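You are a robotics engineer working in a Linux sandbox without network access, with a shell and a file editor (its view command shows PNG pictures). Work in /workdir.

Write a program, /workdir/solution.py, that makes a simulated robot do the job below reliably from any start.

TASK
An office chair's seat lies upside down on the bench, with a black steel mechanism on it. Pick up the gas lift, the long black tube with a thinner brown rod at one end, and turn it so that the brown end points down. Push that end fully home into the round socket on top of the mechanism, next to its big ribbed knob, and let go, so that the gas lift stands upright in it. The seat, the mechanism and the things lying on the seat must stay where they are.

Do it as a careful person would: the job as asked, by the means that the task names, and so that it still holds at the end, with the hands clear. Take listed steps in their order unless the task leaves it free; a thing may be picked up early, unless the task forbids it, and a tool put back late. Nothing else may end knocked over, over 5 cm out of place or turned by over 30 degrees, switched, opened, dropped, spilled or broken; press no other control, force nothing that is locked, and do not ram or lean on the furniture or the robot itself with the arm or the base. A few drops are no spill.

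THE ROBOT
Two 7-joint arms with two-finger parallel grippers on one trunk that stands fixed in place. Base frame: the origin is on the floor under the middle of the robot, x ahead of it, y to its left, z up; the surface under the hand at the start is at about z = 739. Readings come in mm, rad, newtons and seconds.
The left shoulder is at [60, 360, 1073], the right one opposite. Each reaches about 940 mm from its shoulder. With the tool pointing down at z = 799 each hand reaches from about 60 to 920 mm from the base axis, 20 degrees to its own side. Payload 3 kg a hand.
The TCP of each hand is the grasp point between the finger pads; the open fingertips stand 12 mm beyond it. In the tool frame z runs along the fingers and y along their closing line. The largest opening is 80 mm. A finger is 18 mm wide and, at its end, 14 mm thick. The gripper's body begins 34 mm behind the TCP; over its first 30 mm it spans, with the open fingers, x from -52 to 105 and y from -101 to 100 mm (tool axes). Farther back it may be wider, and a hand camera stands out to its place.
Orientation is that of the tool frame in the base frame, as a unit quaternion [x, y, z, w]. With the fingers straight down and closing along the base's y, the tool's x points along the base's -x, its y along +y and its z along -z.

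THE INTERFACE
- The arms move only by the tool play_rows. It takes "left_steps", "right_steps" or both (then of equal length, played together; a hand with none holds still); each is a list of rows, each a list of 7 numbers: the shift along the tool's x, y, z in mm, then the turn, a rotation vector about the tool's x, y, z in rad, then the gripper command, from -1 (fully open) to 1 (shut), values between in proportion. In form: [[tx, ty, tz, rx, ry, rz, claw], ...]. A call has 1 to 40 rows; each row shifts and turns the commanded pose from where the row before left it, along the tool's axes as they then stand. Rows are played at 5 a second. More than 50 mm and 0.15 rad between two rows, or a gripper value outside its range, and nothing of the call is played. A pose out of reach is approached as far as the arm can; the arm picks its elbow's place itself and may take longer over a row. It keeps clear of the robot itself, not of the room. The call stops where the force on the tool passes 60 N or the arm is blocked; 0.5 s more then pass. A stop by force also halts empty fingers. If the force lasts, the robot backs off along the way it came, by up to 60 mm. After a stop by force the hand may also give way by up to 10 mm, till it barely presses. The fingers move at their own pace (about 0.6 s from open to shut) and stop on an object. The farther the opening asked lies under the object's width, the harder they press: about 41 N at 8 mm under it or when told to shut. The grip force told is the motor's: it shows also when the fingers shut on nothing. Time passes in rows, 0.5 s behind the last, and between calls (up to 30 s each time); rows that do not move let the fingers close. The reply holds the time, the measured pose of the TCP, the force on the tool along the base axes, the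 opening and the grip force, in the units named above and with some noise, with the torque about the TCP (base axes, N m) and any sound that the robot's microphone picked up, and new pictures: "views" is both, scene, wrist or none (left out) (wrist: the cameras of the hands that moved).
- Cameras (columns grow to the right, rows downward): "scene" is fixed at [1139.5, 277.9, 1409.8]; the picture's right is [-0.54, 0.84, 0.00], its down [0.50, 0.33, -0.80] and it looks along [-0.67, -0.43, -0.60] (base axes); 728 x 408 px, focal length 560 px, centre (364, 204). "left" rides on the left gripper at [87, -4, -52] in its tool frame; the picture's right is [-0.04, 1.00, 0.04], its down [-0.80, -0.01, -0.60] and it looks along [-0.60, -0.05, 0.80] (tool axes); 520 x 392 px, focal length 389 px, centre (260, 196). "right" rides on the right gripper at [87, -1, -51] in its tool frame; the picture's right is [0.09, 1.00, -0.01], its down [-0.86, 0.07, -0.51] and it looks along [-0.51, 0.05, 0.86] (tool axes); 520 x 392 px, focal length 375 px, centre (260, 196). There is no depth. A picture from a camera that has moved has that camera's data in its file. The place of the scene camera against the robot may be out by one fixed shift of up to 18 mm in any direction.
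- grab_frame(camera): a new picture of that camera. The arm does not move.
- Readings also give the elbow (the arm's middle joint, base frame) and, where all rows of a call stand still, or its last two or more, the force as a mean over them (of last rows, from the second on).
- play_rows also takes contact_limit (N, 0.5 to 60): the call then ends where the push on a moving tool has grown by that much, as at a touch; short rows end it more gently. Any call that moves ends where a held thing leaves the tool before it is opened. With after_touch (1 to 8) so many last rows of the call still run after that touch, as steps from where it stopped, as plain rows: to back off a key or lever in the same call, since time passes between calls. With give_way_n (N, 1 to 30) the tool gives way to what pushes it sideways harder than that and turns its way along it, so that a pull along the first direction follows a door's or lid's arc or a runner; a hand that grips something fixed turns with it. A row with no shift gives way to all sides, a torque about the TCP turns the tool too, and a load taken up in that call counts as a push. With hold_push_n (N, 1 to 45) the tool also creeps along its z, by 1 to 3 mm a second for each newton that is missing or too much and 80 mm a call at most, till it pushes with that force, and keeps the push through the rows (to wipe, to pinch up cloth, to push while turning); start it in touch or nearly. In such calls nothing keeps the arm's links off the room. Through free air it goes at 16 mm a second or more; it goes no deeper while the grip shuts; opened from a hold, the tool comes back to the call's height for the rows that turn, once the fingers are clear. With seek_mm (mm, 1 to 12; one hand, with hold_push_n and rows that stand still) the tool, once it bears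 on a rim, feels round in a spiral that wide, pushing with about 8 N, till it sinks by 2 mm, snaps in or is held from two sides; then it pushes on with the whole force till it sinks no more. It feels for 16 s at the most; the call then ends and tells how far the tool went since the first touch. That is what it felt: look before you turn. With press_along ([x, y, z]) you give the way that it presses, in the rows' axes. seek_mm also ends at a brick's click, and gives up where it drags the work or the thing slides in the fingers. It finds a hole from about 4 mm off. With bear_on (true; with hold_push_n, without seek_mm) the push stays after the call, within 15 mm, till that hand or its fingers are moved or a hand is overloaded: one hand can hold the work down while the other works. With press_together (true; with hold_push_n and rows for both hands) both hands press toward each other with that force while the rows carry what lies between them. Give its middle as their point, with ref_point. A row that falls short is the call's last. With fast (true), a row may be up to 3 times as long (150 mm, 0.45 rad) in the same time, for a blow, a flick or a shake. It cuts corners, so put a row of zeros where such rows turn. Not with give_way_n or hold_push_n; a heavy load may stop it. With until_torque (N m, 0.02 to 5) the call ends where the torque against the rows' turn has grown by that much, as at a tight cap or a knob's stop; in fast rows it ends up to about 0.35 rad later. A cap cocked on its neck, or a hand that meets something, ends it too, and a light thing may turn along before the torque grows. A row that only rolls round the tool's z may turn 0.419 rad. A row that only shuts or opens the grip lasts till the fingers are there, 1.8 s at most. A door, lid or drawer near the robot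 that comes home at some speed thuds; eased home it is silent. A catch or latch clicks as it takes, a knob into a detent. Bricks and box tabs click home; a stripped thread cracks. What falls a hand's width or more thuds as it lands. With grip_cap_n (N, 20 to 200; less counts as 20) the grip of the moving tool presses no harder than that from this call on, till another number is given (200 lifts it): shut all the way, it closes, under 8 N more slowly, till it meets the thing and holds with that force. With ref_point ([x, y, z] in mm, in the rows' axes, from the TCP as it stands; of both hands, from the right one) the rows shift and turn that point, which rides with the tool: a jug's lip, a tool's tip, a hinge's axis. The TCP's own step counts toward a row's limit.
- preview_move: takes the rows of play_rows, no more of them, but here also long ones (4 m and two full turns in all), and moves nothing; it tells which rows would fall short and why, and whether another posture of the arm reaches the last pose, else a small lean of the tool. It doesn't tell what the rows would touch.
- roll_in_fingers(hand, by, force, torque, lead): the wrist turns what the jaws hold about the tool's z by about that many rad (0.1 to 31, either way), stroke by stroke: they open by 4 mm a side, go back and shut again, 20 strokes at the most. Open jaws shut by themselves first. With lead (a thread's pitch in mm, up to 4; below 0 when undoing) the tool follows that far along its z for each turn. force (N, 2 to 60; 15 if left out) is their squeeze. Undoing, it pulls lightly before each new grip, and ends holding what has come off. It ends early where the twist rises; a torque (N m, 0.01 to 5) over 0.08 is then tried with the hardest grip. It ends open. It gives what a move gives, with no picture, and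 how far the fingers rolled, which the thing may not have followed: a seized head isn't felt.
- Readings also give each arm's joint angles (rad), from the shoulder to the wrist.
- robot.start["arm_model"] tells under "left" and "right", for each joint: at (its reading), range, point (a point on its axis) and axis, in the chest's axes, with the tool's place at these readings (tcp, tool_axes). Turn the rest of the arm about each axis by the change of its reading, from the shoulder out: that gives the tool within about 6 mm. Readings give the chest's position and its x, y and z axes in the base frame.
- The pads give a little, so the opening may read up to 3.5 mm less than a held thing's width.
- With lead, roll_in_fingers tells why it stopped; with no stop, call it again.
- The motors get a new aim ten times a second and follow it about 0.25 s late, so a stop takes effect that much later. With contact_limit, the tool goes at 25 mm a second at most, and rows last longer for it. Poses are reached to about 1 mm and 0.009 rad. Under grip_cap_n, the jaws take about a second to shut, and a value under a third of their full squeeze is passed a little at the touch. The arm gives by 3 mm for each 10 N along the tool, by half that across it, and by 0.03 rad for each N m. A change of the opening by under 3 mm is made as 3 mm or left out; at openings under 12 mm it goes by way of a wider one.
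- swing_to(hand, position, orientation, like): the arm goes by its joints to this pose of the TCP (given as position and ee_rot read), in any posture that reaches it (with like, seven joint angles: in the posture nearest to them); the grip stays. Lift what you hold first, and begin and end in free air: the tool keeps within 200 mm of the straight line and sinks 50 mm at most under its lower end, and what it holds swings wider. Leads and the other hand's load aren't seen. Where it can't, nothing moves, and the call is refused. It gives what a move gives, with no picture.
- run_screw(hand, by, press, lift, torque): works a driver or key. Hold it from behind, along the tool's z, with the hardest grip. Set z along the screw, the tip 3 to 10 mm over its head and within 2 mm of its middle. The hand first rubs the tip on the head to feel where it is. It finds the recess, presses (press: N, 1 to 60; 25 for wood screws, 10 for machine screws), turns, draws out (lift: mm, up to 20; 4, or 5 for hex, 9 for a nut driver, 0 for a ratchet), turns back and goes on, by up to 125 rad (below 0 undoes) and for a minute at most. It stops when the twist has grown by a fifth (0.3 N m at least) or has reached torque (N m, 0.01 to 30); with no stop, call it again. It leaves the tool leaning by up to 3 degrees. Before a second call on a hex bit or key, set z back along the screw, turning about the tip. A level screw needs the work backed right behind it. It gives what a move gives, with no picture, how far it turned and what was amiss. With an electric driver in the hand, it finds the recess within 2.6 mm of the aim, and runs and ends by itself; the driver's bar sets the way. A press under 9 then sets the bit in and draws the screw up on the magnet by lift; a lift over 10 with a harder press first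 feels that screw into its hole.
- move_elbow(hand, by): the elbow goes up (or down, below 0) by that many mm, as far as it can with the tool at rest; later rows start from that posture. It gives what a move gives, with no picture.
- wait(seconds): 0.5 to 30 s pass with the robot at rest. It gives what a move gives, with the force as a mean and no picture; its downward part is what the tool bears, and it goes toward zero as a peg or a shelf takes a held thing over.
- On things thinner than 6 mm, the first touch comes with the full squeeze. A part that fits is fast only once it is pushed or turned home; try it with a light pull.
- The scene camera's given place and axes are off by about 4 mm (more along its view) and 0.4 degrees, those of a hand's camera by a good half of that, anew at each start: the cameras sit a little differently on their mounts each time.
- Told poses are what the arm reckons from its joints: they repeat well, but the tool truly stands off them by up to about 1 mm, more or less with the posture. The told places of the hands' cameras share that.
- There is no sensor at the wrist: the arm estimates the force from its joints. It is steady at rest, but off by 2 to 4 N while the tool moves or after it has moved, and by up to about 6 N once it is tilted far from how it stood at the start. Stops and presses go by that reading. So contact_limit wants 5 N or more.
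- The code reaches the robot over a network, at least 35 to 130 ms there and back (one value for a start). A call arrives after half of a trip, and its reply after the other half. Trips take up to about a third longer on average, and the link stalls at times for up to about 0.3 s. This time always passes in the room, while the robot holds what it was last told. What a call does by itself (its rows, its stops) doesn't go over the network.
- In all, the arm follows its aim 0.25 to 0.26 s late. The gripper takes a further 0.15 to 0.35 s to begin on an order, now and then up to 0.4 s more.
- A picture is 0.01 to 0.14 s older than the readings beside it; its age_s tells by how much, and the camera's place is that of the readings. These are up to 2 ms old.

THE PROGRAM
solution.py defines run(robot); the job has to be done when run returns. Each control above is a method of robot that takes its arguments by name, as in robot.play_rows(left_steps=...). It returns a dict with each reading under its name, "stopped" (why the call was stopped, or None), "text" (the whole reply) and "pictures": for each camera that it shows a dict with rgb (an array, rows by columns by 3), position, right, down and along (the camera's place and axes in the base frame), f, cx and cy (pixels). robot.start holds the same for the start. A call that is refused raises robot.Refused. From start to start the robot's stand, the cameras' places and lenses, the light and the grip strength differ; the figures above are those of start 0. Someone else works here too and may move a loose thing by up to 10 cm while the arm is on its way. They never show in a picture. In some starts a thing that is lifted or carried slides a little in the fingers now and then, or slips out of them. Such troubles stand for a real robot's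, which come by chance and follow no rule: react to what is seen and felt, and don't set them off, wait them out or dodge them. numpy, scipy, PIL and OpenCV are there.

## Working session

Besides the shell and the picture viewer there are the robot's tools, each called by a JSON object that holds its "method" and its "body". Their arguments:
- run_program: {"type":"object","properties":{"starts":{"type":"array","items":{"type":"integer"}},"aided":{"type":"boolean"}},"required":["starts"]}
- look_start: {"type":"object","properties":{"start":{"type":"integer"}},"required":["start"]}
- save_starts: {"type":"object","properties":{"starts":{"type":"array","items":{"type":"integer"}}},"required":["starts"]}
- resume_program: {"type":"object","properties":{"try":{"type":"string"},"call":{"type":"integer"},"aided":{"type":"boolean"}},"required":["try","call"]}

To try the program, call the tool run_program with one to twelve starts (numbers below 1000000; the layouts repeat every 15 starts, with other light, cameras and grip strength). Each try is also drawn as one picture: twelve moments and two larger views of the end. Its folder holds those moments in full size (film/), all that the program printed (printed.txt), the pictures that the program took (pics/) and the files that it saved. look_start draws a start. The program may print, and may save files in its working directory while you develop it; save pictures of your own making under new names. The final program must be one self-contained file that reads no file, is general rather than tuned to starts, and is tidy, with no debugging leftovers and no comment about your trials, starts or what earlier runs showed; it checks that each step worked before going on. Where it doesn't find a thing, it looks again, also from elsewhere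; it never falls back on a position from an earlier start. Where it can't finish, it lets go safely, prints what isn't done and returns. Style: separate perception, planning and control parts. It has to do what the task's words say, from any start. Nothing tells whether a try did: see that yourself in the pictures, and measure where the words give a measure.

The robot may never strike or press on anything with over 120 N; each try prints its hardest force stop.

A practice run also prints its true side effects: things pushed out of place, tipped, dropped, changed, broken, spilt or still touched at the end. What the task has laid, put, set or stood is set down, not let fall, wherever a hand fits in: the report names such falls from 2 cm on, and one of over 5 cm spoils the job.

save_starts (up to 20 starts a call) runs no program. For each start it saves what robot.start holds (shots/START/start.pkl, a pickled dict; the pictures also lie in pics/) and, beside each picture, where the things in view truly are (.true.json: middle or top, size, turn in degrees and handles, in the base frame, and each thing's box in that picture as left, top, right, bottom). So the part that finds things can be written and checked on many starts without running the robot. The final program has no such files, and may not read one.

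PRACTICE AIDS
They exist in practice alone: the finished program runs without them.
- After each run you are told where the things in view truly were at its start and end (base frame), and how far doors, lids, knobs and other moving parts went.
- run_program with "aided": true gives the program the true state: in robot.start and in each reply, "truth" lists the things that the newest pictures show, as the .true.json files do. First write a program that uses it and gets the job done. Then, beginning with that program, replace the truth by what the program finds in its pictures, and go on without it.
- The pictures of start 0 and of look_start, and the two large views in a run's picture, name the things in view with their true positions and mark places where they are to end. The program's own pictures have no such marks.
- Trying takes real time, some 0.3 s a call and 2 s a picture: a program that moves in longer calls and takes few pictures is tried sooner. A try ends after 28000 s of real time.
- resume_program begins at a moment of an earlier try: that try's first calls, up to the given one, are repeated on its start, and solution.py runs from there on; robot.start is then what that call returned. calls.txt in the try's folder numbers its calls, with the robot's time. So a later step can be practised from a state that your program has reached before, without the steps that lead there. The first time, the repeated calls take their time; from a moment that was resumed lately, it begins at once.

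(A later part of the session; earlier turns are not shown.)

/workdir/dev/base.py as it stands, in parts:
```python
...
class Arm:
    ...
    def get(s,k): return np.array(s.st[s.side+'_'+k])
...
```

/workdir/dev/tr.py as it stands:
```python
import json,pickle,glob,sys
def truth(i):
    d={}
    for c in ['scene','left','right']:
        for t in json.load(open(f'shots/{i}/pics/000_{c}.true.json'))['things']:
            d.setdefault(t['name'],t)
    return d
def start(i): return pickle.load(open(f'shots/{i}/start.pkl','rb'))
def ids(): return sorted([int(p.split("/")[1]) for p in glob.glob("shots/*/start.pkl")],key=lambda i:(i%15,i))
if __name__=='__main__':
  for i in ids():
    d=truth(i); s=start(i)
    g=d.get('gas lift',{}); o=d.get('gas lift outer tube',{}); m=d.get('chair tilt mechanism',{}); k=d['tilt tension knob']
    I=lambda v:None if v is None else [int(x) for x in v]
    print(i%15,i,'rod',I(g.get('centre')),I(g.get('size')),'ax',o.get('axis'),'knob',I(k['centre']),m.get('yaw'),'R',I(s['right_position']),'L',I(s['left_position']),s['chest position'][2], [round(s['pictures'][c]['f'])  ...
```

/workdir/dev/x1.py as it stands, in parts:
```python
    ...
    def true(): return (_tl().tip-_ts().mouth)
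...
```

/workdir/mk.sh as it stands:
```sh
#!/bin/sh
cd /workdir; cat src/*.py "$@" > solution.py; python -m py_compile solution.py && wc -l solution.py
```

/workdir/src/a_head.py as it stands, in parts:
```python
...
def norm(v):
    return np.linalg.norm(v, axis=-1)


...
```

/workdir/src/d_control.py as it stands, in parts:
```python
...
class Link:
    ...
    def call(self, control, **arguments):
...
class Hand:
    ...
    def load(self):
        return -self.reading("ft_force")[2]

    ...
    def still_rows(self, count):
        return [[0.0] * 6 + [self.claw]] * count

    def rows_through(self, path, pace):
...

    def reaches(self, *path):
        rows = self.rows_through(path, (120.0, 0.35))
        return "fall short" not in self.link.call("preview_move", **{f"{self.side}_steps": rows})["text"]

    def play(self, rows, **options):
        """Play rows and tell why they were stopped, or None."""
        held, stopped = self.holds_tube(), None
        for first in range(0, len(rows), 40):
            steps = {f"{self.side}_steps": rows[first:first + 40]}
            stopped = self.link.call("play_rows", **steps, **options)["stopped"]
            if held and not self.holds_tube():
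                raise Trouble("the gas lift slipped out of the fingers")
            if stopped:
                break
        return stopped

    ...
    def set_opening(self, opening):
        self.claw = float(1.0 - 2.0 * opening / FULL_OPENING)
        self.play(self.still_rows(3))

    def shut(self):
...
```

View /workdir/runs/048_start279/film.png

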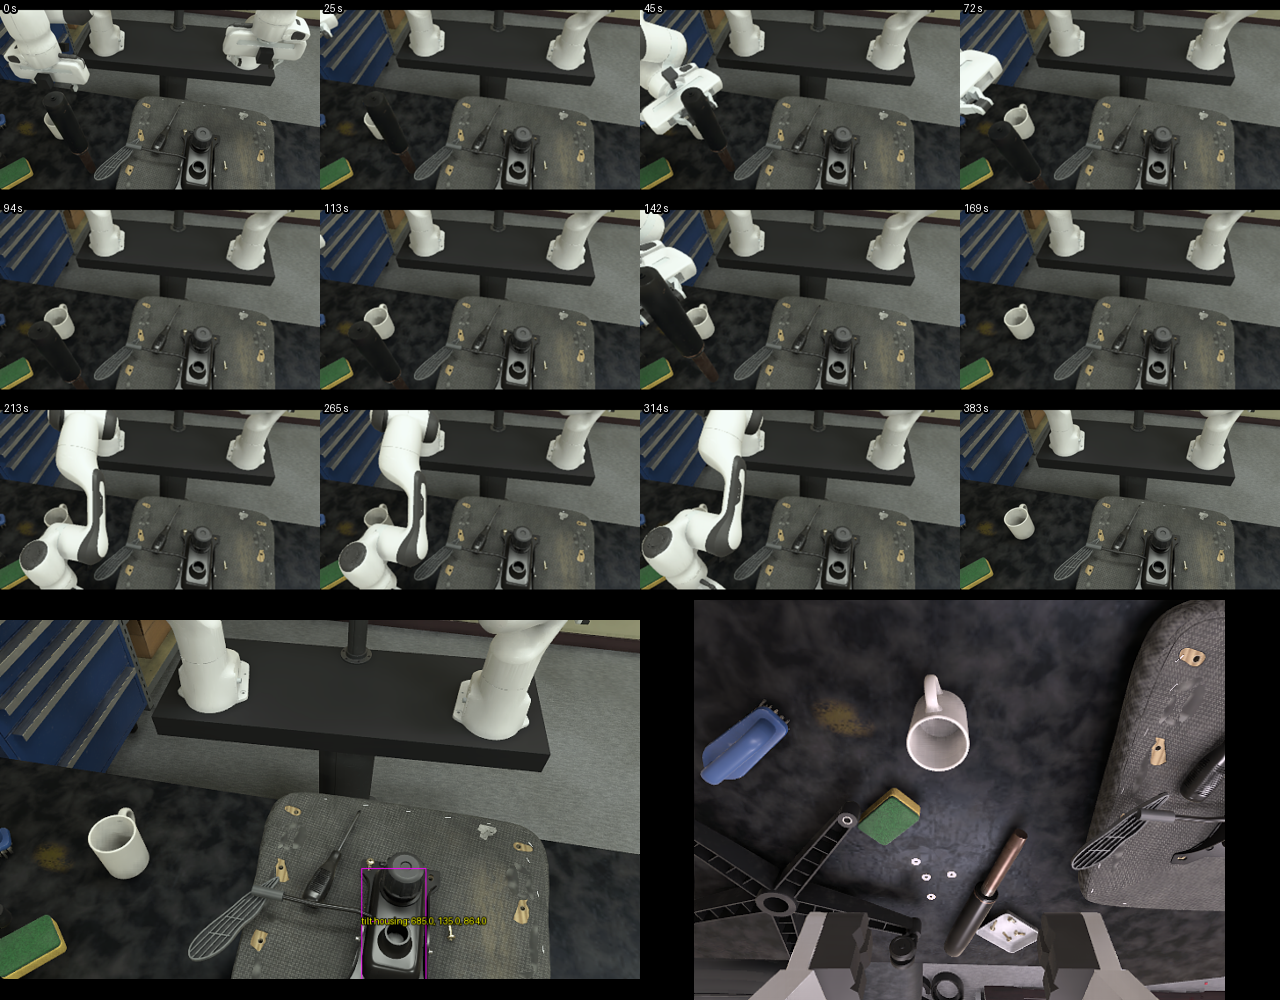

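```bash
cd /workdir && cp solution.py /tmp/solution_048.py && cp -r src /tmp/src_048; grep -v -E "preview|grab_frame" runs/048_start279/calls.txt | sed -n 12,40p | cut -c1-260
```

```text
26 32.0 s play_rows
28 36.0 s play_rows
30 39.0 s play_rows
32 42.4 s play_rows
33 44.0 s play_rows
34 45.3 s play_rows
35 46.3 s play_rows
36 52.4 s play_rows
38 54.7 s play_rows
41 56.7 s play_rows
44 58.6 s play_rows
47 61.2 s play_rows
50 66.2 s play_rows
52 68.5 s play_rows
55 70.4 s play_rows
58 72.3 s play_rows
61 74.9 s play_rows
62 76.5 s wait
64 77.7 s play_rows
65 79.5 s play_rows
66 81.5 s play_rows
67 83.3 s play_rows
69 87.6 s play_rows
70 88.7 s play_rows
71 89.7 s play_rows
73 91.8 s play_rows
76 93.7 s play_rows
79 95.6 s play_rows
82 97.8 s play_rows
```

```bash
cd /workdir && grep -n "wait" runs/048_start279/calls.txt; sed -n 150,190p runs/048_start279/calls.txt | tr '\n' ';'; ./mk.sh dev/wrap.py
```

```text
62:62 76.5 s wait
131:131 162.0 s wait
176:176 216.0 s wait
221:221 268.6 s wait
266:266 321.2 s wait
311:311 372.8 s wait
150 181.7 s preview_move;151 183.5 s play_rows;152 183.6 s grab_frame;153 183.7 s preview_move;154 185.3 s play_rows;155 185.4 s grab_frame;156 185.6 s preview_move;157 187.2 s play_rows;158 187.3 s grab_frame;159 190.8 s preview_move;160 192.8 s play_rows;161 193.0 s preview_move;162 193.1 s preview_move;163 193.2 s preview_move;164 193.3 s preview_move;165 193.4 s preview_move;166 196.8 s play_rows;167 198.4 s play_rows;168 201.5 s play_rows;169 201.6 s grab_frame;170 205.9 s play_rows;171 206.0 s grab_frame;172 209.2 s play_rows;173 209.3 s grab_frame;174 212.8 s play_rows;175 214.4 s play_rows;176 216.0 s wait;177 216.2 s preview_move;178 217.2 s play_rows;179 218.8 s play_rows;180 221.1 s play_rows;181 222.8 s play_rows;182 222.9 s preview_move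;183 225.9 s play_rows;184 227.0 s play_rows;185 228.0 s play_rows;186 228.1 s preview_move;187 230.1 s play_rows;188 230.2 s grab_frame;189 230.4 s preview_move;190 232.0 s play_rows;1398 solution.py
```

{"method": "resume_program", "body": {"try": "048_start279", "call": 138, "aided": true}}

```text
start 279: the program ran to its end; ended at 495 s after 273 calls; force stops 0; side effects: gas lift tipped; picture: runs/049_start279/film.png
truly, at the start (base frame, mm): tilt housing middle [685.0, 135.0, 864.0], turned to -0.0 degrees (shut 0.0, open 10.0); gas lift outer tube middle [726.0, -226.0, 1040.0], slid to -0.0 (shut 0.0, open 106.0); gas lift middle [726.0, -226.0, 847.0], turned -90.0 degrees; tilt tension knob middle [639.0, 138.0, 920.0], turned to 0.0 degrees (shut 0.0, open 720.0); mug middle [567.0, -387.0, 802.0], turned -173.0 degrees; seat height lever middle [716.0, -88.0, 879.0], turned to -0.0 degrees (shut 0.0, open 9.0); machine screw middle [583.0, 86.0, 842.0], turned -93.0 degrees; machine screw middle [684.0, 224.0, 836.0], turned 77.0 degrees; chair tilt mechanism middle [707.0, 134.0, 852.0], turned -93.0 degrees; long cross-head screwdriver middle [569.0, 26.0, 845.0], turned -17.0 degrees; sponge middle [782.0, -483.0, 769.0]; chair seat middle [701.0, 134.0, 797.0], turned -93.0 degrees
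truly, at the end (base frame, mm): tilt housing middle [685.0, 135.0, 864.0], turned to -0.0 degrees (shut 0.0, open 10.0)
truly, parts that move: tilt housing turns from 0 (shut) to 10 (open) degrees: -0 at the start, -0 to -0 on the way, -0 at the end; gas lift outer tube slides from 0 (shut) to 106 (open) mm: -0 at the start, -0 to -0 on the way, -0 at the end; tilt tension knob turns from 0 (shut) to 720 (open) degrees: 0 at the start, 0 to 0 on the way, 0 at the end; seat height lever turns from 0 (shut) to 9 (open) degrees: -0 at the start, -0 to -0 on the way, -0 at the end; castor wheel turns from 0 (shut) to 360 (open) degrees: 0 at the start, 0 to 0 on the way, 0 at the end; castor wheel turns from 0 (shut) to 360 (open) degrees: 0 at the start, 0 to 0 on the way, 0 at the end; castor wheel turns from 0 (shut) to 360 (open) degrees: 0 at the start, 0 to 0 on the way, 0 at the end
Setback: the gas lift slipped out of the fingers.
Setback: the gas lift slipped out of the fingers.
Setback: the gas lift slipped out of the fingers.
Setback: the gas lift slipped out of the fingers.
Setback: the gas lift slipped out of the fingers.
Setback: the gas lift slipped out of the fingers.
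Not done: the gas lift is not home in the socket.
```

```bash
cd /workdir && sed -n 14,45p runs/049_start279/log.txt | sed -e 's/ q \[[^]]*\]//' | cut -c1-220
```

```text
20   look left #7
    >> find_gas_lift GasLift(tip=array([ 812.65, -230.41,  773.38]), axis=array([ 0.94, -0.35,  0.01]), scale=1.0965592529795527)
    >> find_socket Socket(mouth=array([733.05, 132.72, 909.47]), scale=1.0750575048270163)
22 t 193.1 choose_grip<pick play_ l  [ 430.4  359.9 1252.7] F [ 0.  -0.6 -0.7] w 80.0   
23   preview choose_grip<pick right hand would fall short: row 5, 6, 7, 8, 9 (row 5: the arm is stretched; short by 53.0 mm and 0.192 rad; no clear posture reaches the last pose from here)
24   preview choose_grip<pick right hand would fall short: row 5, 6, 7, 8, 9 (row 5: the arm is stretched; short by 24.0 mm and 0.07 rad; no clear posture reaches the last pose from here)
25   preview choose_grip<pick right hand would fall short: row 5, 6, 7, 8, 9 (row 5: the arm is stretched; short by 91.0 mm and 0.297 rad; no clear posture reaches the last pose from here)
26   preview choose_grip<pick right hand would fall short: row 5, 6, 7, 8, 9 (row 5: the arm is stretched; short by 50.0 mm and 0.175 rad; no clear posture reaches the last pose from here)
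28 t 196.8 pick play_ r  [ 829.3 -272.2 1051.5] F [-0.2 -1.6 -0.9] w 80.0   
29 t 198.4 reach_round<draw_nearer play_ r  [ 828.8 -272.1 1053. ] F [-0.8 -1.2 -0.4] w 46.9   
30 t 201.5 reach_round<draw_nearer play_ r {'contact_limit': 8.0} [ 830.5 -269.9  992.5] F [-1.1 -0.6  2.1] w 46.9   
31   look right #8
    >> follow_gas_lift lift [ 812.1  -230.53  773.61] ax [ 53.82 -19.64   0.89] k 1.098 err tip [-3.97  2.35 -3.39] s260 [ 4.34 -2.69  1.05] k 1.035
32 t 205.9 reach_round<draw_nearer play_ r {'contact_limit': 8.0} [ 835.8 -257.9  903.9] F [-1.4 -0.4  0.3] w 46.9   
33   look right #9
    >> follow_gas_lift lift [ 810.14 -230.25  773.66] ax [ 53.82 -19.63   1.09] k 1.099 err tip [-5.93  2.63 -3.34] s260 [ 2.76 -2.52  2.08] k 1.036
34 t 209.3 reach_round<draw_nearer play_ r {'contact_limit': 8.0} [ 836.9 -249.9  840.2] F [-0.8 -0.8  1. ] w 46.9   
35   look right #10
    >> follow_gas_lift lift [ 806.48 -229.14  773.54] ax [ 53.81 -19.65   1.22] k 1.102 err tip [-9.58  3.74 -3.46] s260 [-0.23 -1.75  2.62] k 1.039
36 t 212.8 reach_round<draw_nearer play_ r {'contact_limit': 8.0} [ 837.3 -240.2  775.1] F [-1.5 -0.7  1.2] w 46.9   
37 t 214.5 draw_nearer<pick play_ r  [ 837.4 -240.   775.2] F [-1.3 -0.4  1.1] w 29.0   
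!! TROUBLE the gas lift slipped out of the fingers
38 t 216.1 clear_empty_hands wait r  [ 837.4 -240.1  775.2] F [-1.6 -0.1  2.3] w 29.0   
40 t 217.2 clear_empty_hands play_ l  [ 429.4  359.9 1252.9] F [0.9 0.  1. ] w 80.0   
41 t 218.8 clear_empty_hands play_ r  [ 837.4 -240.1  775.3] F [-0.5 -0.9  1. ] w 46.9   
42 t 221.1 clear_empty_hands play_ r  [ 833.5 -247.1  835.2] F [-0.1 -0.8  0. ] w 46.9   
43 t 222.8 clear_empty_hands play_ r  [ 822.  -267.7 1003. ] F [-1.3 -0.6  1. ] w 46.9   
45 t 226.1 clear_empty_hands play_ r  [ 429.2 -358.4 1251.8] F [-1.2 -1.   0.3] w 46.9   
46 t 227.1 step_back<survey play_ r  [ 429.3 -358.4 1252. ] F [-1.2 -1.   0.4] w 46.9   
47 t 228.1 step_back<survey play_ l  [ 429.7  360.  1253.4] F [0.7 2.1 0.6] w 80.0   
49 t 230.3 survey play_ r  [ 428.9 -131.  1230.5] F [-1.9 -1.2  1. ] w 46.9   
50   look right #11
```

```bash
cd /workdir && python - <<'EOF'
def sub(f,a,b):
    s=open(f).read(); assert s.count(a)==1,(f,a,s.count(a)); open(f,'w').write(s.replace(a,b))
D='src/d_control.py'
sub(D,'''    def reaches(self, *path):
        rows = self.rows_through(path, (120.0, 0.35))
        return "fall short" not in self.link.call("preview_move", **{f"{self.side}_steps": rows})["text"]
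''','''    def send(self, control, rows, **options):
        return self.link.call(control, **{f"{self.side}_steps": rows}, **options)

    def reaches(self, *path):
        return "fall short" not in self.send("preview_move", self.rows_through(path, (120.0, 0.35)))["text"]
''')
sub(D,'''            steps = {f"{self.side}_steps": rows[first:first + 40]}
            stopped = self.link.call("play_rows", **steps, **options)["stopped"]
''','''            stopped = self.send("play_rows", rows[first:first + 40], **options)["stopped"]
''')
sub(D,'''        self.play(self.still_rows(3))
''','''        self.send("play_rows", self.still_rows(3))
''')
EOF
./mk.sh dev/wrap.py
```

```text
1399 solution.py
```

{"method": "resume_program", "body": {"try": "048_start279", "call": 138, "aided": true}}

```text
start 279: the program ran to its end; ended at 510 s after 290 calls; force stops 0; side effects: gas lift tipped; picture: runs/050_start279/film.png
truly, at the start (base frame, mm): tilt housing middle [685.0, 135.0, 864.0], turned to -0.0 degrees (shut 0.0, open 10.0); gas lift outer tube middle [726.0, -226.0, 1040.0], slid to -0.0 (shut 0.0, open 106.0); gas lift middle [726.0, -226.0, 847.0], turned -90.0 degrees; tilt tension knob middle [639.0, 138.0, 920.0], turned to 0.0 degrees (shut 0.0, open 720.0); mug middle [567.0, -387.0, 802.0], turned -173.0 degrees; seat height lever middle [716.0, -88.0, 879.0], turned to -0.0 degrees (shut 0.0, open 9.0); machine screw middle [583.0, 86.0, 842.0], turned -93.0 degrees; machine screw middle [684.0, 224.0, 836.0], turned 77.0 degrees; chair tilt mechanism middle [707.0, 134.0, 852.0], turned -93.0 degrees; long cross-head screwdriver middle [569.0, 26.0, 845.0], turned -17.0 degrees; sponge middle [782.0, -483.0, 769.0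]; chair seat middle [701.0, 134.0, 797.0], turned -93.0 degrees
truly, at the end (base frame, mm): tilt housing middle [671.0, 147.0, 864.0], turned to -0.0 degrees (shut 0.0, open 10.0); tilt tension knob middle [626.0, 159.0, 920.0], turned to 0.0 degrees (shut 0.0, open 720.0)
truly, parts that move: tilt housing turns from 0 (shut) to 10 (open) degrees: -0 at the start, -0 to -0 on the way, -0 at the end; gas lift outer tube slides from 0 (shut) to 106 (open) mm: -0 at the start, -0 to -0 on the way, -0 at the end; tilt tension knob turns from 0 (shut) to 720 (open) degrees: 0 at the start, 0 to 0 on the way, 0 at the end; seat height lever turns from 0 (shut) to 9 (open) degrees: -0 at the start, -0 to 1.5 on the way, -0 at the end; castor wheel turns from 0 (shut) to 360 (open) degrees: 0 at the start, 0 to 0 on the way, 0 at the end; castor wheel turns from 0 (shut) to 360 (open) degrees: 0 at the start, 0 to 0 on the way, 0 at the end; castor wheel turns from 0 (shut) to 360 (open) degrees: 0 at the start, 0 to 0 on the way, 0 at the end
Setback: the gas lift lay too far away and had to be drawn nearer.
Setback: the gas lift lay too far away and had to be drawn nearer.
Setback: the gas lift lay too far away and had to be drawn nearer.
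Setback: the gas lift lay too far away and had to be drawn nearer.
Setback: the gas lift lay too far away and had to be drawn nearer.
Setback: the gas lift lay too far away and had to be drawn nearer.
Not done: the gas lift is not home in the socket.
```

```bash
cd /workdir && grep -E "draw_nearer<pick|find_gas|TROUBLE|choose_grip|pick play|swing" runs/050_start279/log.txt | grep -v preview | sed -e 's/ q \[[^]]*\]//' -e 's/array//g' -e "s/{'contact_limit': 8.0}/C/" | cut -c1-170 | head -70
```

```text
    >> find_gas_lift GasLift(tip=([ 808.42, -231.54,  776.07]), axis=([ 0.94, -0.34,  0.01]), scale=1.1153381729809686)
22 t 193.8 choose_grip<pick play_ l  [ 430.1  359.5 1253.7] F [0.9 0.8 0.7] w 80.0   
28 t 197.5 pick play_ r  [ 826.6 -271.  1056.6] F [-1.2 -1.3  1.1] w 80.0   
37 t 215.2 draw_nearer<pick play_ r  [ 838.  -241.1  776.2] F [-1.9 -0.5  1. ] w 29.7   
38 t 216.2 draw_nearer<pick play_ r  [ 837.3 -240.4  779.8] F [-2.5 -0.5 -5.1] w 29.7   
39 t 219.1 draw_nearer<pick play_ r C [ 794.  -225.4  781.2] F [-0.8 -0.5 -5.2] w 29.7  stopped in row 11 (right hand): the force on the tool changed by as much as was as
40 t 220.1 draw_nearer<pick play_ r  [ 795.2 -225.1  776.6] F [ 2.4 -0.9  0.3] w 29.7   
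41 t 221.7 draw_nearer<pick play_ r  [ 795.2 -225.   776.9] F [ 1.4 -0.9  4.6] w 47.6   
42 t 223.7 draw_nearer<pick play_ r  [ 791.  -232.6  835. ] F [-1.1  0.  -0.2] w 47.6   
43 t 225.4 draw_nearer<pick play_ r  [ 780.6 -254.5 1003.1] F [-0.6 -0.9 -0.2] w 47.6   
!! TROUBLE the gas lift lay too far away and had to be drawn nearer
    >> find_gas_lift lift [ 766.38 -213.48  771.49] ax [ 53.31 -20.69   3.66] k 1.088 err tip [-6.68  3.4  -5.51] s260 [-3.27 -5.98 12.56] k 1.026
70 t 251.7 choose_grip<pick play_ l  [ 430.2  360.5 1253.7] F [-1.4  0.3  1.1] w 80.0   
76 t 255.3 pick play_ r  [ 770.8 -252.4 1051.2] F [-0.2 -0.6  0.6] w 47.6   
85 t 272.2 draw_nearer<pick play_ r  [ 794.2 -225.3  774.8] F [-1.  -2.3  4.4] w 29.0   
86 t 273.2 draw_nearer<pick play_ r  [ 793.5 -224.8  776.6] F [ 0.7 -2.8 -1.5] w 29.0   
87 t 275.2 draw_nearer<pick play_ r C [ 769.8 -217.8  775.3] F [-1.3 -1.7 -2.7] w 29.0  stopped in row 7 (right hand): the force on the tool changed by as much as was ask
88 t 276.2 draw_nearer<pick play_ r  [ 771.9 -216.4  774.4] F [-0.7 -1.6  3.2] w 29.0   
89 t 277.9 draw_nearer<pick play_ r  [ 771.1 -216.4  772.8] F [ 0.  -1.1  0.8] w 46.9   
90 t 280.1 draw_nearer<pick play_ r  [ 765.  -222.7  831.4] F [-0.7 -1.2 -0.4] w 46.9   
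91 t 281.7 draw_nearer<pick play_ r  [ 746.9 -241.1 1000.8] F [-0.7 -0.3 -0.8] w 46.9   
!! TROUBLE the gas lift lay too far away and had to be drawn nearer
    >> find_gas_lift lift [ 742.18 -206.78  774.33] ax [ 53.93 -19.32   1.1 ] k 1.116 err tip [-8.78  2.39 -2.67] s260 [ 4.1  -3.44  2.89] k 1.051
118 t 307.8 choose_grip<pick play_ l  [ 430.4  359.6 1253. ] F [ 0.  -0.7 -0.1] w 80.0   
124 t 311.1 pick play_ r  [ 758.7 -247.3 1055.1] F [-1.8 -0.5  1.7] w 46.9   
133 t 328.3 draw_nearer<pick play_ r  [ 772.2 -216.5  774.8] F [-1.2 -1.2  1.2] w 29.0   
134 t 329.3 draw_nearer<pick play_ r  [ 771.8 -216.3  778.7] F [-2.5 -0.5 -4.4] w 29.0   
135 t 330.8 draw_nearer<pick play_ r C [ 763.4 -213.3  780. ] F [ 1.6 -1.9 -1.7] w 29.0  stopped in row 4 (right hand): the force on the tool changed by as much as was as
136 t 331.8 draw_nearer<pick play_ r  [ 763.8 -213.4  774.7] F [-1.1 -2.9  0.5] w 29.0   
137 t 333.4 draw_nearer<pick play_ r  [ 763.5 -213.9  777.2] F [ 0.2 -2.6  3.3] w 46.9   
138 t 335.6 draw_nearer<pick play_ r  [ 759.  -221.   834.7] F [ 0.5 -0.2  0.8] w 46.9   
139 t 337.2 draw_nearer<pick play_ r  [ 746.9 -243.1 1003. ] F [-1.2 -1.7  0. ] w 46.9   
!! TROUBLE the gas lift lay too far away and had to be drawn nearer
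    >> find_gas_lift lift [ 733.83 -203.44  773.99] ax [ 53.77 -19.78   0.7 ] k 1.119 err tip [-8.45  2.85 -3.01] s260 [ 5.45 -3.12  0.53] k 1.055
166 t 363.3 choose_grip<pick play_ l  [ 430.   360.1 1253.5] F [-0.3 -0.1  0.1] w 80.0   
172 t 366.8 pick play_ r  [ 750.5 -246.8 1053.6] F [-1.3 -0.8  0.6] w 46.9   
181 t 383.9 draw_nearer<pick play_ r  [ 764.5 -213.8  774.7] F [-1.5 -0.5  1.4] w 29.4   
182 t 384.9 draw_nearer<pick play_ r  [ 764.6 -214.1  778.8] F [-2.8 -0.7 -4.9] w 29.4   
183 t 386.1 draw_nearer<pick play_ r C [ 761.4 -214.4  777.7] F [-0.9 -1.9 -5.5] w 29.4  stopped in row 3 (right hand): the force on the tool changed by as much as was as
184 t 387.1 draw_nearer<pick play_ r  [ 761.9 -213.4  774.8] F [ 2.  -2.1 -2.3] w 29.4   
185 t 388.7 draw_nearer<pick play_ r  [ 761.9 -213.4  774.8] F [ 0.  -0.2 -0.1] w 47.6   
186 t 390.8 draw_nearer<pick play_ r  [ 757.5 -220.8  833.8] F [ 0.  -1.4 -1.2] w 47.6   
187 t 392.4 draw_nearer<pick play_ r  [ 746.  -243.2 1002.3] F [-0.8 -0.8 -0.1] w 47.6   
!! TROUBLE the gas lift lay too far away and had to be drawn nearer
    >> find_gas_lift lift [ 729.22 -203.89  777.99] ax [ 53.72 -19.91   0.71] k 1.109 err tip [-10.06   2.39   0.99] s260 [ 1.13 -3.3   4.55] k 1.045
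214 t 418.4 choose_grip<pick play_ l  [ 430.2  359.8 1253.1] F [ 1.  -1.2  0.1] w 80.0   
220 t 421.9 pick play_ r  [ 746.  -246.5 1057.7] F [-1.1  0.5  0.6] w 47.6   
229 t 439.4 draw_nearer<pick play_ r  [ 759.8 -215.5  779.1] F [-1.9 -2.4  4.8] w 29.0   
230 t 440.4 draw_nearer<pick play_ r  [ 759.3 -215.2  781.1] F [-1.  -1.  -4.5] w 29.0   
231 t 441.8 draw_nearer<pick play_ r C [ 753.3 -213.4  781.6] F [-1.1 -0.4 -4.3] w 29.0  stopped in row 4 (right hand): the force on the tool changed by as much as was as
232 t 442.8 draw_nearer<pick play_ r  [ 753.8 -212.6  779. ] F [-1.1  0.1  2.7] w 29.0   
233 t 444.4 draw_nearer<pick play_ r  [ 753.9 -212.8  777.8] F [ 0.  -0.9  0.1] w 46.9   
234 t 446.4 draw_nearer<pick play_ r  [ 750.  -220.8  836.7] F [-0.9 -1.7  0. ] w 46.9   
235 t 448.1 draw_nearer<pick play_ r  [ 739.2 -243.1 1005. ] F [-0.8 -0.2  0.4] w 46.9   
!! TROUBLE the gas lift lay too far away and had to be drawn nearer
    >> find_gas_lift lift [ 725.16 -203.37  776.18] ax [ 53.94 -19.33  -0.4 ] k 1.126 err tip [-8.28  0.48 -0.82] s260 [ 8.48 -2.48 -2.85] k 1.061
262 t 474.9 choose_grip<pick play_ l  [ 429.9  359.8 1253.6] F [-0.9 -1.4 -0.9] w 80.0   
268 t 478.1 pick play_ r  [ 746.8 -245.4 1055.6] F [-1.3 -1.6  0.9] w 46.9   
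277 t 495.6 draw_nearer<pick play_ r  [ 754.  -211.6  775. ] F [ 0.  -1.3  1.3] w 29.0   
278 t 496.6 draw_nearer<pick play_ r  [ 754.  -211.2  779.6] F [-1.3 -1.3 -5.1] w 29.0   
279 t 498.4 draw_nearer<pick play_ r C [ 738.8 -207.1  778.6] F [-1.6 -1.9 -5.4] w 29.0  stopped in row 6 (right hand): the force on the tool changed by as much as was as
280 t 499.4 draw_nearer<pick play_ r  [ 739.4 -206.4  775.2] F [-1.8 -3.4 -0.1] w 29.0   
281 t 501.0 draw_nearer<pick play_ r  [ 739.5 -206.4  775.1] F [-1.4 -2.1  0. ] w 46.9   
282 t 503.0 draw_nearer<pick play_ r  [ 736.9 -215.2  834.1] F [-0.8 -0.4  1.3] w 46.9   
283 t 504.6 draw_nearer<pick play_ r  [ 729.  -239.9 1002.5] F [-0.9 -1.  -1.1] w 46.9   
!! TROUBLE the gas lift lay too far away and had to be drawn nearer
```

View /workdir/runs/050_start279/film.png

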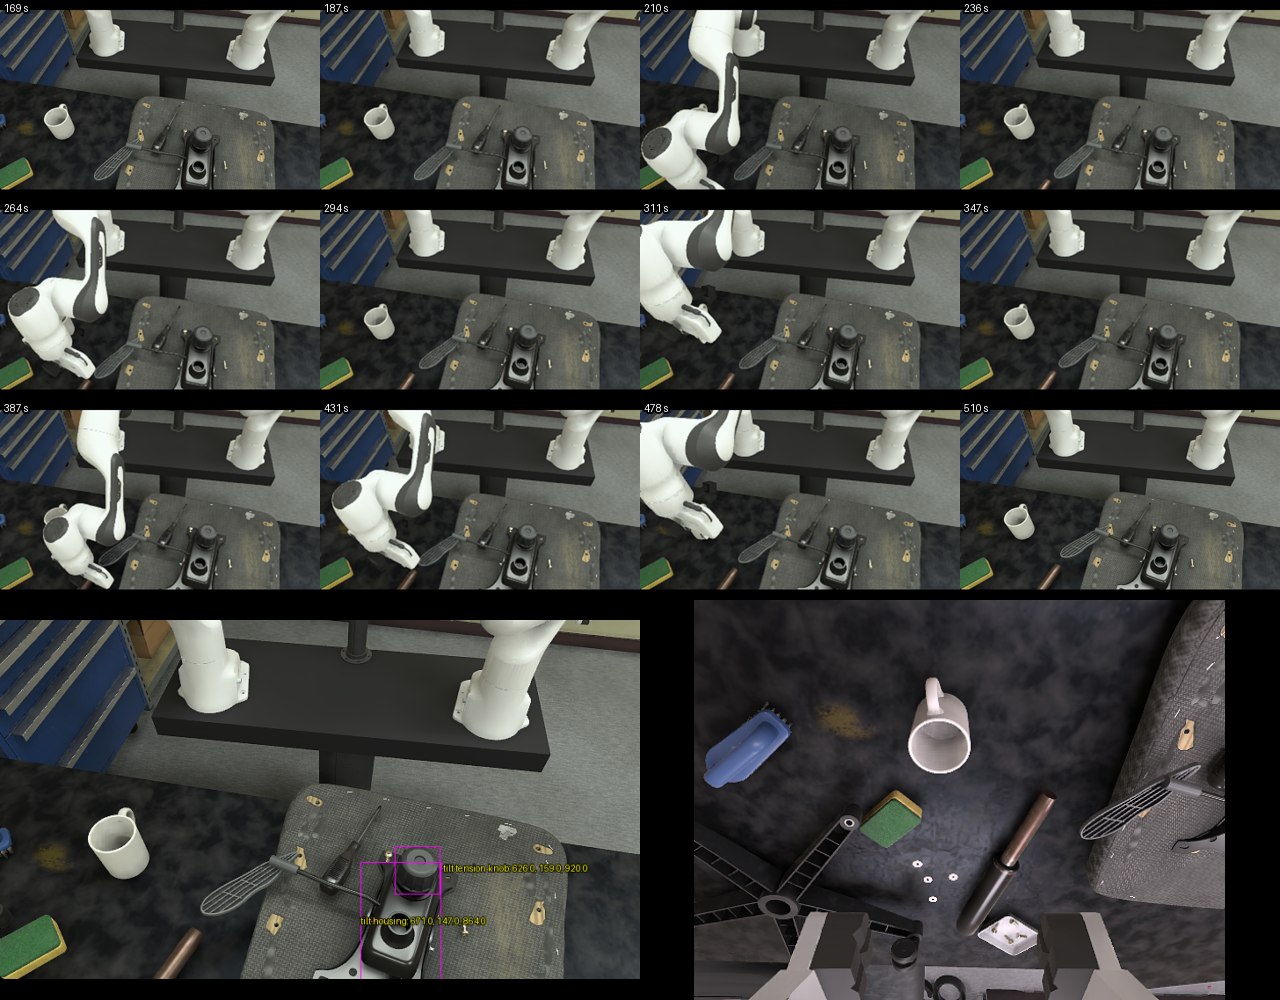

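```bash
cd /workdir && cat dev/slipstat.py; python dev/slipstat.py 40 2>&1 | cut -c1-210 | tail -60
```

```text
import glob,re,os,sys
lo=int(sys.argv[1]) if len(sys.argv)>1 else 0
for d in sorted(glob.glob('runs/*')):
    if int(os.path.basename(d)[:3])<lo or not os.path.exists(d+'/log.txt'): continue
    src=open(d+'/solution.py').read()
    hook='H' if src.split("open('rec.pkl','wb'))")[-1].strip() else ' '
    ev=[]
    for l in open(d+'/log.txt'):
        m=re.match(r'(\d+) t ([\d.]+) (\S+) ',l)
        if m and ('thud' in l or 'left the tool' in l or ('stopped' in l and m[3].startswith('carry'))):
            p=re.search(r'\[([^\]]*)\] F',l)[1].split(); w=re.search(r' w ([\d.]+)',l)[1]
            ev.append(f"{m[3].split('<')[0][:7]}({float(p[0]):.0f},{float(p[1]):.0f},{float(p[2]):.0f} w{float(w):.0f})")
        elif 'slipped' in l: ev.append('LOST')
    pr=open(d+'/printed.txt').read()
    if ev: print(os.path.basename(d).replace('start',''),hook,' '.join(ev),'OK' if 'Done' in pr else 'FAIL')
040_145   raise_u(714,-166,768 w0) LOST raise_u(725,-195,785 w0) LOST raise_u(685,-171,759 w0) LOST carry(862,-4,1017 w46) OK
040_146   raise_u(662,-66,761 w0) LOST check_h(425,106,1249 w80) carry(790,147,1025 w45) OK
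040_151   raise_u(635,-126,866 w0) LOST OK
040_154   carry(854,98,1033 w46) OK
040_156   raise_u(613,-185,750 w23) LOST raise_u(624,-181,767 w0) LOST raise_u(630,-179,780 w0) LOST carry(788,-38,1006 w48) OK
040_160   carry(867,5,1011 w45) OK
040_161   raise_u(666,-67,763 w8) LOST carry(755,107,1021 w46) OK
040_162   raise_u(689,-137,900 w0) LOST carry(817,-220,1048 w51) LOST FAIL
041_139   raise_u(759,-113,782 w0) LOST raise_u(662,-203,805 w0) LOST FAIL
041_145   carry(774,-8,1008 w45) OK
042_139 H carry(768,-92,960 w13) LOST raise_u(738,-177,958 w45) carry(697,-128,1043 w45) check_h(420,88,1242 w80) LOST FAIL
043_211   carry(784,74,1066 w47) OK
043_214   carry(863,81,1025 w45) OK
043_215   carry(802,-225,987 w48) raise_u(802,-226,1104 w0) LOST carry(873,-228,1099 w46) LOST OK
043_218   LOST clear_e(430,360,1254 w80) raise_u(653,-242,784 w0) LOST raise_u(642,-240,752 w28) LOST OK
043_219   check_h(391,316,1281 w80) OK
043_220   carry(865,34,1024 w45) OK
043_221   carry(672,-18,1013 w46) LOST carry(790,146,1029 w45) OK
044_223   raise_u(781,-277,1088 w51) carry(778,-68,1242 w51) LOST OK
044_224   raise_u(762,-274,1234 w42) raise_u(754,-281,1250 w20) LOST raise_u(749,-277,1314 w18) LOST clear_e(749,-277,1314 w0) pass_ov(680,-355,1255 w72) OK
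044_226   turn_up(645,-128,820 w0) LOST OK
044_227   carry(807,-15,1006 w49) carry(805,18,1079 w43) OK
044_229   carry(805,75,1184 w52) OK
044_230   raise_u(731,-269,1248 w42) FAIL
044_235   carry(868,61,1026 w45) OK
044_236   carry(782,195,1035 w45) OK
045_211 H carry(787,73,1066 w47) FAIL
045_229 H renew_g(862,-170,1225 w52) carry(804,73,1184 w52) put_bac(849,-168,1239 w0) LOST FAIL
046_241   raise_u(813,-116,1011 w47) OK
046_242   turn_up(705,-165,846 w10) LOST turn_up(781,-251,991 w0) LOST carry(882,-193,1002 w47) OK
046_244   carry(862,106,1032 w46) OK
046_250   carry(864,18,1022 w45) OK
047_251   carry(729,137,1185 w52) OK
047_256   turn_up(631,-123,764 w0) LOST turn_up(634,-121,780 w0) LOST OK
047_257   turn_up(662,-157,799 w0) LOST OK
047_259   carry(862,117,1030 w45) OK
047_260   LOST carry(801,-268,1250 w52) LOST OK
049_279   LOST LOST LOST LOST LOST LOST FAIL
```

```bash
cd /workdir && cat dev/ld.py; ls shots | tr '\n' ' '; ls shots/3 shots/3/pics; cat dev/reach.py | head -50
```

```text
import json,numpy as np,glob
from PIL import Image
def load(f):
    d=json.load(open(f[:-4]+'.json')); d={k:(np.array(v) if isinstance(v,list) else v) for k,v in d.items()}
    d['rgb']=np.array(Image.open(f).convert('RGB')); return d
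def proj(p,P):
    d=np.asarray(P,float)-p['position']; z=d@p['along']
    return np.stack([p['cx']+p['f']*(d@p['right'])/z,p['cy']+p['f']*(d@p['down'])/z],-1)-0.5
0 1 10 1000 1001 1002 1003 1004 1005 1006 1007 1008 1009 1010 1011 1012 1013 1014 11 12 13 14 15 16 17 18 19 2 20 21 22 23 24 25 26 27 28 29 3 30 31 33 34 35 36 37 38 39 4 40 41 42 43 45 46 47 48 49 5 500015 500016 500017 500018 500019 51 52 53 54 55 56 57 58 59 6 7 8 9 shots/3:
pics
start.pkl

shots/3/pics:
000_left.json
000_left.png
000_left.true.json
000_right.json
000_right.png
000_right.true.json
000_scene.json
000_scene.png
000_scene.true.json
import sys; sys.path.insert(0,'dev')
from tr import *; from base import *
np.set_printoptions(precision=2,suppress=True,linewidth=200)
s0=start(0); K={h:Kin(s0,h) for h in('left','right')}
for i in (3,11,4):
    s=start(i)
    for h in K:
        p,R,P,A=K[h].fk(np.array(s[h+'_joint angles'])); print(p-s[h+'_position'],lg(R.T@Rot.from_quat(s[h+'_ee_rot']).as_matrix()),P[3]-s[h+'_elbow'])
rng=np.random.default_rng(0)
def sols(h,p,R,n=14):
    out=[]
    for k in range(n):
        q0=K[h].q0+rng.normal(size=7)*[.4,.4,.6,.4,1.5,1,1.5]
        q,e=K[h].ik(np.array(p,float),R,np.clip(q0,K[h].lo,K[h].hi))
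        if e<1: out.append((K[h].margin(q)[[0,1,2,4,5,6]].min(),q))
    out.sort(key=lambda x:-x[0]); return out
for name,p,h,azs in [('stand0',[777,-290,1030],'right',[-30,0,30,60,90]),('sock0',[775,67,1190],'right',[0,30,60,90]),('sock11',[712,257,1190],'right',[20,40,60,80]),('sock4L',[850,193,1000],'left',[-60,-30,0]),('ho',[600,-50,1100],'right',[60,90]),('hoL',[600,-50,1100],'left',[-60,-90])]:
    for az in azs:
        for up in (1,-1):
            a=np.radians(az); o=sols(h,p,frame([np.cos(a),np.sin(a),0],UP*up))
            print(name,az,'camup' if up>0 else 'camdn',len(o),*[(round(m,2),q,K[h].fk(q)[2][3].round()) for m,q in o[:1]])
```

```bash
cd /workdir && cat dev/tr.py; sed -n 1,60p dev/base.py; cat > dev/st1.py <<'EOF'
import json,glob,numpy as np,os
def things(d):
    T={}
    for f in glob.glob(d+'/pics/*.true.json'):
        j=json.load(open(f)); j=j if isinstance(j,list) else j.get('things',j)
        for t in j: T[(t['name'],tuple(np.round(t.get('centre',t.get('top',[0,0,0])),0)))]=t
    return list(T.values())
if __name__=='__main__':
  for d in sorted(glob.glob('shots/*'),key=lambda s:int(s[6:])):
    T=things(d); N={t['name']:t for t in T}
    g,o=np.array(N['gas lift']['centre']),np.array(N['gas lift outer tube']['centre'])
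    st=o[2]-g[2]>100; k=N['gas lift']['size'][2]/180
    if not st: continue
    h=np.array(N['tilt housing']['pivot'])
    near=[(t['name'][:7],(np.array(t['centre'])[:2]-g[:2]).round().astype(int).tolist(),int(t['size'][0]),int(t['size'][2])) for t in T if 'centre' in t and t['centre'][1]<g[1]+120 and t['size'][2]>80 and 'gas lift' not in t['name'] and 'lever' not in t['name'] and np.linalg.norm(np.array(t['centre'])[:2]-g[:2])<330]
    print(d[6:],int(d[6:])%15,'k%.2f'%k,g[:2].round(),h[:2].round(),near)
EOF
python dev/st1.py
```

```text
import json,pickle,glob,sys
def truth(i):
    d={}
    for c in ['scene','left','right']:
        for t in json.load(open(f'shots/{i}/pics/000_{c}.true.json'))['things']:
            d.setdefault(t['name'],t)
    return d
def start(i): return pickle.load(open(f'shots/{i}/start.pkl','rb'))
def ids(): return sorted([int(p.split("/")[1]) for p in glob.glob("shots/*/start.pkl")],key=lambda i:(i%15,i))
if __name__=='__main__':
  for i in ids():
    d=truth(i); s=start(i)
    g=d.get('gas lift',{}); o=d.get('gas lift outer tube',{}); m=d.get('chair tilt mechanism',{}); k=d['tilt tension knob']
    I=lambda v:None if v is None else [int(x) for x in v]
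    print(i%15,i,'rod',I(g.get('centre')),I(g.get('size')),'ax',o.get('axis'),'knob',I(k['centre']),m.get('yaw'),'R',I(s['right_position']),'L',I(s['left_position']),s['chest position'][2], [round(s['pictures'][c]['f']) for c in ('scene','left','right')])
import numpy as np, cv2, pickle
from scipy.spatial.transform import Rotation as Rot
UP=np.array([0,0,1.])
def unit(v):
    v=np.asarray(v,float); return v/np.linalg.norm(v)
def frame(z,x):
    z=unit(z); x=np.asarray(x,float); x=unit(x-z*(x@z)); return np.column_stack([x,np.cross(z,x),z])
def rv(v): return cv2.Rodrigues(np.asarray(v,float))[0]
def lg(R): return Rot.from_matrix(R).as_rotvec()
class Kin:
    def __init__(s,start,side):
        m=start['arm_model'][side]; C=np.array(start['chest axes']).T; c=np.array(start['chest position'])
        s.q0=np.array(m['at']); s.lo,s.hi=np.array(m['range']).T
        s.pt=np.array(m['point'])@C.T+c; s.ax=np.array([unit(a) for a in m['axis']])@C.T
        s.tcp=C@np.array(m['tcp'])+c; s.R0=C@np.array(m['tool_axes']).T
    def fk(s,q):
        R=np.eye(3); t=np.zeros(3); P=np.empty((7,3)); A=np.empty((7,3))
        for i in range(7):
            P[i]=R@s.pt[i]+t; A[i]=R@s.ax[i]
            R=R@rv(s.ax[i]*(q[i]-s.q0[i])); t=P[i]-R@s.pt[i]
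        return R@s.tcp+t,R@s.R0,P,A
    def ik(s,p,R,q,it=60,center=0.1):
        q=np.array(q,float); mid=(s.lo+s.hi)/2; half=(s.hi-s.lo)/2
        for k in range(it):
            p0,R0,P,A=s.fk(q)
            e=np.r_[(p-p0)/300,lg(R@R0.T)]
            J=np.vstack([np.cross(A,p0-P).T/300,A.T])
            Ji=J.T@np.linalg.inv(J@J.T+1e-3*np.eye(6))
            d=Ji@e
            if k<it-8: d+= (np.eye(7)-Ji@J)@(-center*((q-mid)/half)**5)
            d*=min(1,0.4/max(np.abs(d).max(),1e-9))
            q=np.clip(q+d,s.lo,s.hi)
        p0,R0,P,A=s.fk(q)
        return q,np.linalg.norm(p-p0)+300*np.linalg.norm(lg(R@R0.T))
    def margin(s,q): return np.minimum(q-s.lo,s.hi-q)
class Arm:
    def __init__(s,robot,side,st):
        s.r=robot; s.side=side; s.st=st; s.claw=-1.
        s.kin=Kin(robot.start,side) if 'arm_model' in robot.start else None
        pic=robot.start['pictures'].get(side) or robot.grab_frame(camera=side)['pictures'][side]
        p,R=s.pose()
        s.cam_t=R.T@(pic['position']-p); s.cam_R=R.T@np.column_stack([pic['right'],pic['down'],pic['along']])
    def get(s,k): return np.array(s.st[s.side+'_'+k])
    def pose(s): return s.get('position'),Rot.from_quat(s.get('ee_rot')).as_matrix()
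    def rows(s,way,step=40,turn=0.12):
        p,R=s.pose(); rows=[]
        for p1,R1 in way:
            w=lg(R.T@R1); n=int(max(1,np.ceil(max(np.linalg.norm(p1-p)/step,np.linalg.norm(w)/turn))))
            d=(p1-p)/n
            for i in range(n):
                rows.append([*map(float,R.T@d),*map(float,w/n),s.claw]); R=R@rv(w/n)
            p=np.array(p1,float)
        return rows
    def note(s,r,tag=''):
        s.st.update({k:v for k,v in r.items() if k!='pictures'})
        print(tag,s.side,'t',r.get('t'),'p',s.get('position'),'F',s.get('ft_force'),'T',s.get('wrist_torque'),'w',s.get('grip_width'),s.get('finger_force'),'q',s.get('joint angles'),'stop',r['stopped'])
        return r
    def play(s,rows,tag='',**k):
        for i in range(0,len(rows),40):
            r=s.note(s.r.play_rows(**{s.side+'_steps':rows[i:i+40]},**k),tag)Traceback (most recent call last):
  File "/workdir/dev/st1.py", line 15, in <module>
    near=[(t['name'][:7],(np.array(t['centre'])[:2]-g[:2]).round().astype(int).tolist(),int(t['size'][0]),int(t['size'][2])) for t in T if 'centre' in t and t['centre'][1]<g[1]+120 and t['size'][2]>80 and 'gas lift' not in t['name'] and 'lever' not in t['name'] and np.linalg.norm(np.array(t['centre'])[:2]-g[:2])<330]
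                                                                                                                                                                                         ~^^^^^^^^
KeyError: 'size'
```

```bash
cd /workdir && sed -i "s/if 'centre' in t and t\['centre'\]\[1\]/if 'centre' in t and 'size' in t and t['centre'][1]/" dev/st1.py && python dev/st1.py; python - <<'EOF'
import sys; sys.path.insert(0,'/workdir/dev')
import os; os.chdir('/workdir')
from tr import *; import numpy as np
s=start(0)
for h in('right','left'):
    m=s['arm_model'][h]; print(h,np.round(m['range'],2).tolist()); print(np.round(m['point']).tolist()); print(np.round(m['axis'],2).tolist(), m['tcp'])
T=truth(0)
for n in T:
    if n in('seat height lever','chair seat','tilt tension knob','tilt housing'): print({k:v for k,v in T[n].items() if k!='box'})
EOF
```

```text
0 0 k1.06 [ 777. -290.] [783.  66.] []
3 3 k1.07 [ 759. -257.] [775.  99.] [('oil can', [-214, -149], 200, 200), ('water b', [-13, -176], 69, 229)]
5 5 k1.07 [ 731. -269.] [736.  90.] []
6 6 k1.07 [ 740. -250.] [725. 120.] []
7 7 k1.07 [ 762. -163.] [717. 189.] [('oil can', [-149, -154], 199, 199)]
8 8 k1.07 [ 766. -297.] [768.  49.] [('kitchen', [-229, -131], 119, 245)]
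9 9 k1.06 [ 726. -226.] [730. 133.] [('mug', [-160, -161], 123, 101)]
11 11 k1.07 [ 782. -104.] [721. 259.] [('oil can', [-197, -205], 199, 199)]
14 14 k1.07 [ 760. -277.] [757.  85.] []
15 0 k1.06 [ 777. -290.] [783.  66.] []
18 3 k1.07 [ 759. -257.] [775.  99.] [('oil can', [-212, -149], 200, 200), ('water b', [-12, -177], 69, 229)]
20 5 k1.07 [ 731. -269.] [736.  90.] [('kitchen', [-165, -77], 119, 245)]
22 7 k1.07 [ 762. -163.] [717. 189.] [('oil can', [-149, -155], 199, 199)]
23 8 k1.07 [ 766. -297.] [768.  49.] [('kitchen', [-230, -131], 119, 245)]
24 9 k1.06 [ 726. -226.] [730. 133.] [('mug', [-160, -161], 123, 101)]
29 14 k1.07 [ 760. -277.] [757.  85.] []
30 0 k1.06 [ 777. -291.] [783.  65.] []
33 3 k1.07 [ 759. -257.] [775.  99.] [('oil can', [-209, -149], 200, 200), ('water b', [-10, -176], 69, 229)]
34 4 k1.07 [ 861. -168.] [796. 189.] [('kitchen', [-159, -173], 120, 246)]
35 5 k1.07 [ 731. -269.] [736.  90.] [('kitchen', [-173, -77], 119, 245)]
36 6 k1.07 [ 740. -250.] [725. 120.] []
37 7 k1.07 [ 762. -163.] [717. 189.] [('oil can', [-149, -155], 199, 199)]
38 8 k1.07 [ 766. -297.] [768.  49.] [('kitchen', [-229, -131], 119, 245)]
39 9 k1.06 [ 726. -226.] [730. 133.] [('mug', [-189, -162], 123, 101)]
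45 0 k1.06 [ 777. -291.] [783.  65.] []
48 3 k1.07 [ 759. -257.] [775.  99.] [('water b', [183, -104], 69, 229)]
49 4 k1.07 [ 861. -168.] [796. 189.] [('kitchen', [-160, -174], 120, 246)]
52 7 k1.07 [ 762. -163.] [717. 189.] [('oil can', [-151, -155], 199, 199)]
53 8 k1.07 [ 766. -297.] [768.  49.] [('kitchen', [-229, -131], 119, 245)]
54 9 k1.06 [ 726. -226.] [730. 133.] []
56 11 k1.07 [ 782. -104.] [722. 259.] [('oil can', [-198, -205], 199, 199)]
1000 10 k1.08 [ 809. -239.] [808. 122.] [('water b', [-148, -80], 69, 230)]
1004 14 k1.07 [ 760. -277.] [757.  85.] []
1005 0 k1.06 [ 777. -291.] [783.  65.] []
1007 2 k1.07 [ 767. -219.] [742. 146.] [('oil can', [-229, -149], 198, 198), ('mug', [135, -139], 123, 101)]
1008 3 k1.07 [ 759. -257.] [775.  99.] [('oil can', [-212, -149], 200, 200), ('water b', [-11, -176], 69, 229)]
1010 5 k1.07 [ 731. -269.] [736.  90.] [('kitchen', [-180, -74], 119, 245)]
1012 7 k1.07 [ 762. -163.] [717. 189.] [('oil can', [-149, -155], 199, 199)]
500015 5 k1.07 [ 731. -269.] [736.  90.] [('kitchen', [-169, -77], 119, 245)]
500017 7 k1.07 [ 762. -163.] [717. 189.] [('oil can', [-149, -155], 199, 199)]
500018 8 k1.07 [ 766. -297.] [768.  48.] [('kitchen', [-172, -159], 119, 245)]
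500019 9 k1.06 [ 726. -226.] [730. 133.] [('mug', [-159, -161], 123, 101)]
right [[-2.86, 2.86], [-1.73, 1.73], [-2.86, 2.86], [0.1, 3.04], [-2.86, 2.86], [-0.58, 3.12], [-3.65, 2.08]]
[[60.0, -360.0, 0.0], [60.0, -360.0, 0.0], [2.0, -364.0, 310.0], [82.0, -354.0, 326.0], [452.0, -309.0, 203.0], [452.0, -309.0, 203.0], [539.0, -299.0, 95.0]]
[[0.0, 0.0, 1.0], [-0.06, 1.0, 0.0], [-0.18, -0.01, 0.98], [-0.12, 0.99, -0.01], [0.86, 0.1, -0.51], [-0.12, 0.99, -0.0], [-0.0, -0.0, -1.0]] [539.2, -299.1, -4.6]
left [[-2.86, 2.86], [-1.73, 1.73], [-2.86, 2.86], [0.1, 3.04], [-2.86, 2.86], [-0.58, 3.12], [-3.65, 2.08]]
[[60.0, 360.0, 0.0], [60.0, 360.0, 0.0], [-15.0, 379.0, 306.0], [59.0, 350.0, 326.0], [416.0, 213.0, 238.0], [416.0, 213.0, 238.0], [499.0, 182.0, 131.0]]
[[0.0, 0.0, -1.0], [0.25, 0.97, 0.0], [0.24, -0.06, -0.97], [0.36, 0.93, 0.03], [-0.85, 0.32, 0.42], [0.35, 0.94, 0.0], [-0.0, -0.0, 1.0]] [498.9, 182.0, 31.1]
{'name': 'tilt housing', 'centre': [739.0, 71.0, 852.0], 'moves': 'turns', 'axis': [0.12, 0.99, 0.0], 'pivot': [783.0, 66.0, 847.0], 'now': -0.0, 'shut_open': [0.0, 10.0]}
{'name': 'tilt tension knob', 'centre': [693.0, 76.0, 908.0], 'handles': [[693.0, 76.0, 912.0]], 'moves': 'turns', 'axis': [0.0, 0.0, -1.0], 'pivot': [693.0, 76.0, 912.0], 'now': 0.0, 'shut_open': [0.0, 720.0]}
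{'name': 'seat height lever', 'centre': [755.0, -154.0, 867.0], 'handles': [[787.0, -198.0, 865.0]], 'moves': 'turns', 'axis': [0.99, -0.12, 0.0], 'pivot': [744.0, 38.0, 852.0], 'now': -0.0, 'shut_open': [0.0, 9.0]}
{'name': 'chair seat', 'centre': [754.0, 68.0, 785.0], 'size': [529.0, 565.0, 92.0], 'yaw': -97.0, 'tilt': 0, 'foot_top_z': [739.0, 831.0]}
```

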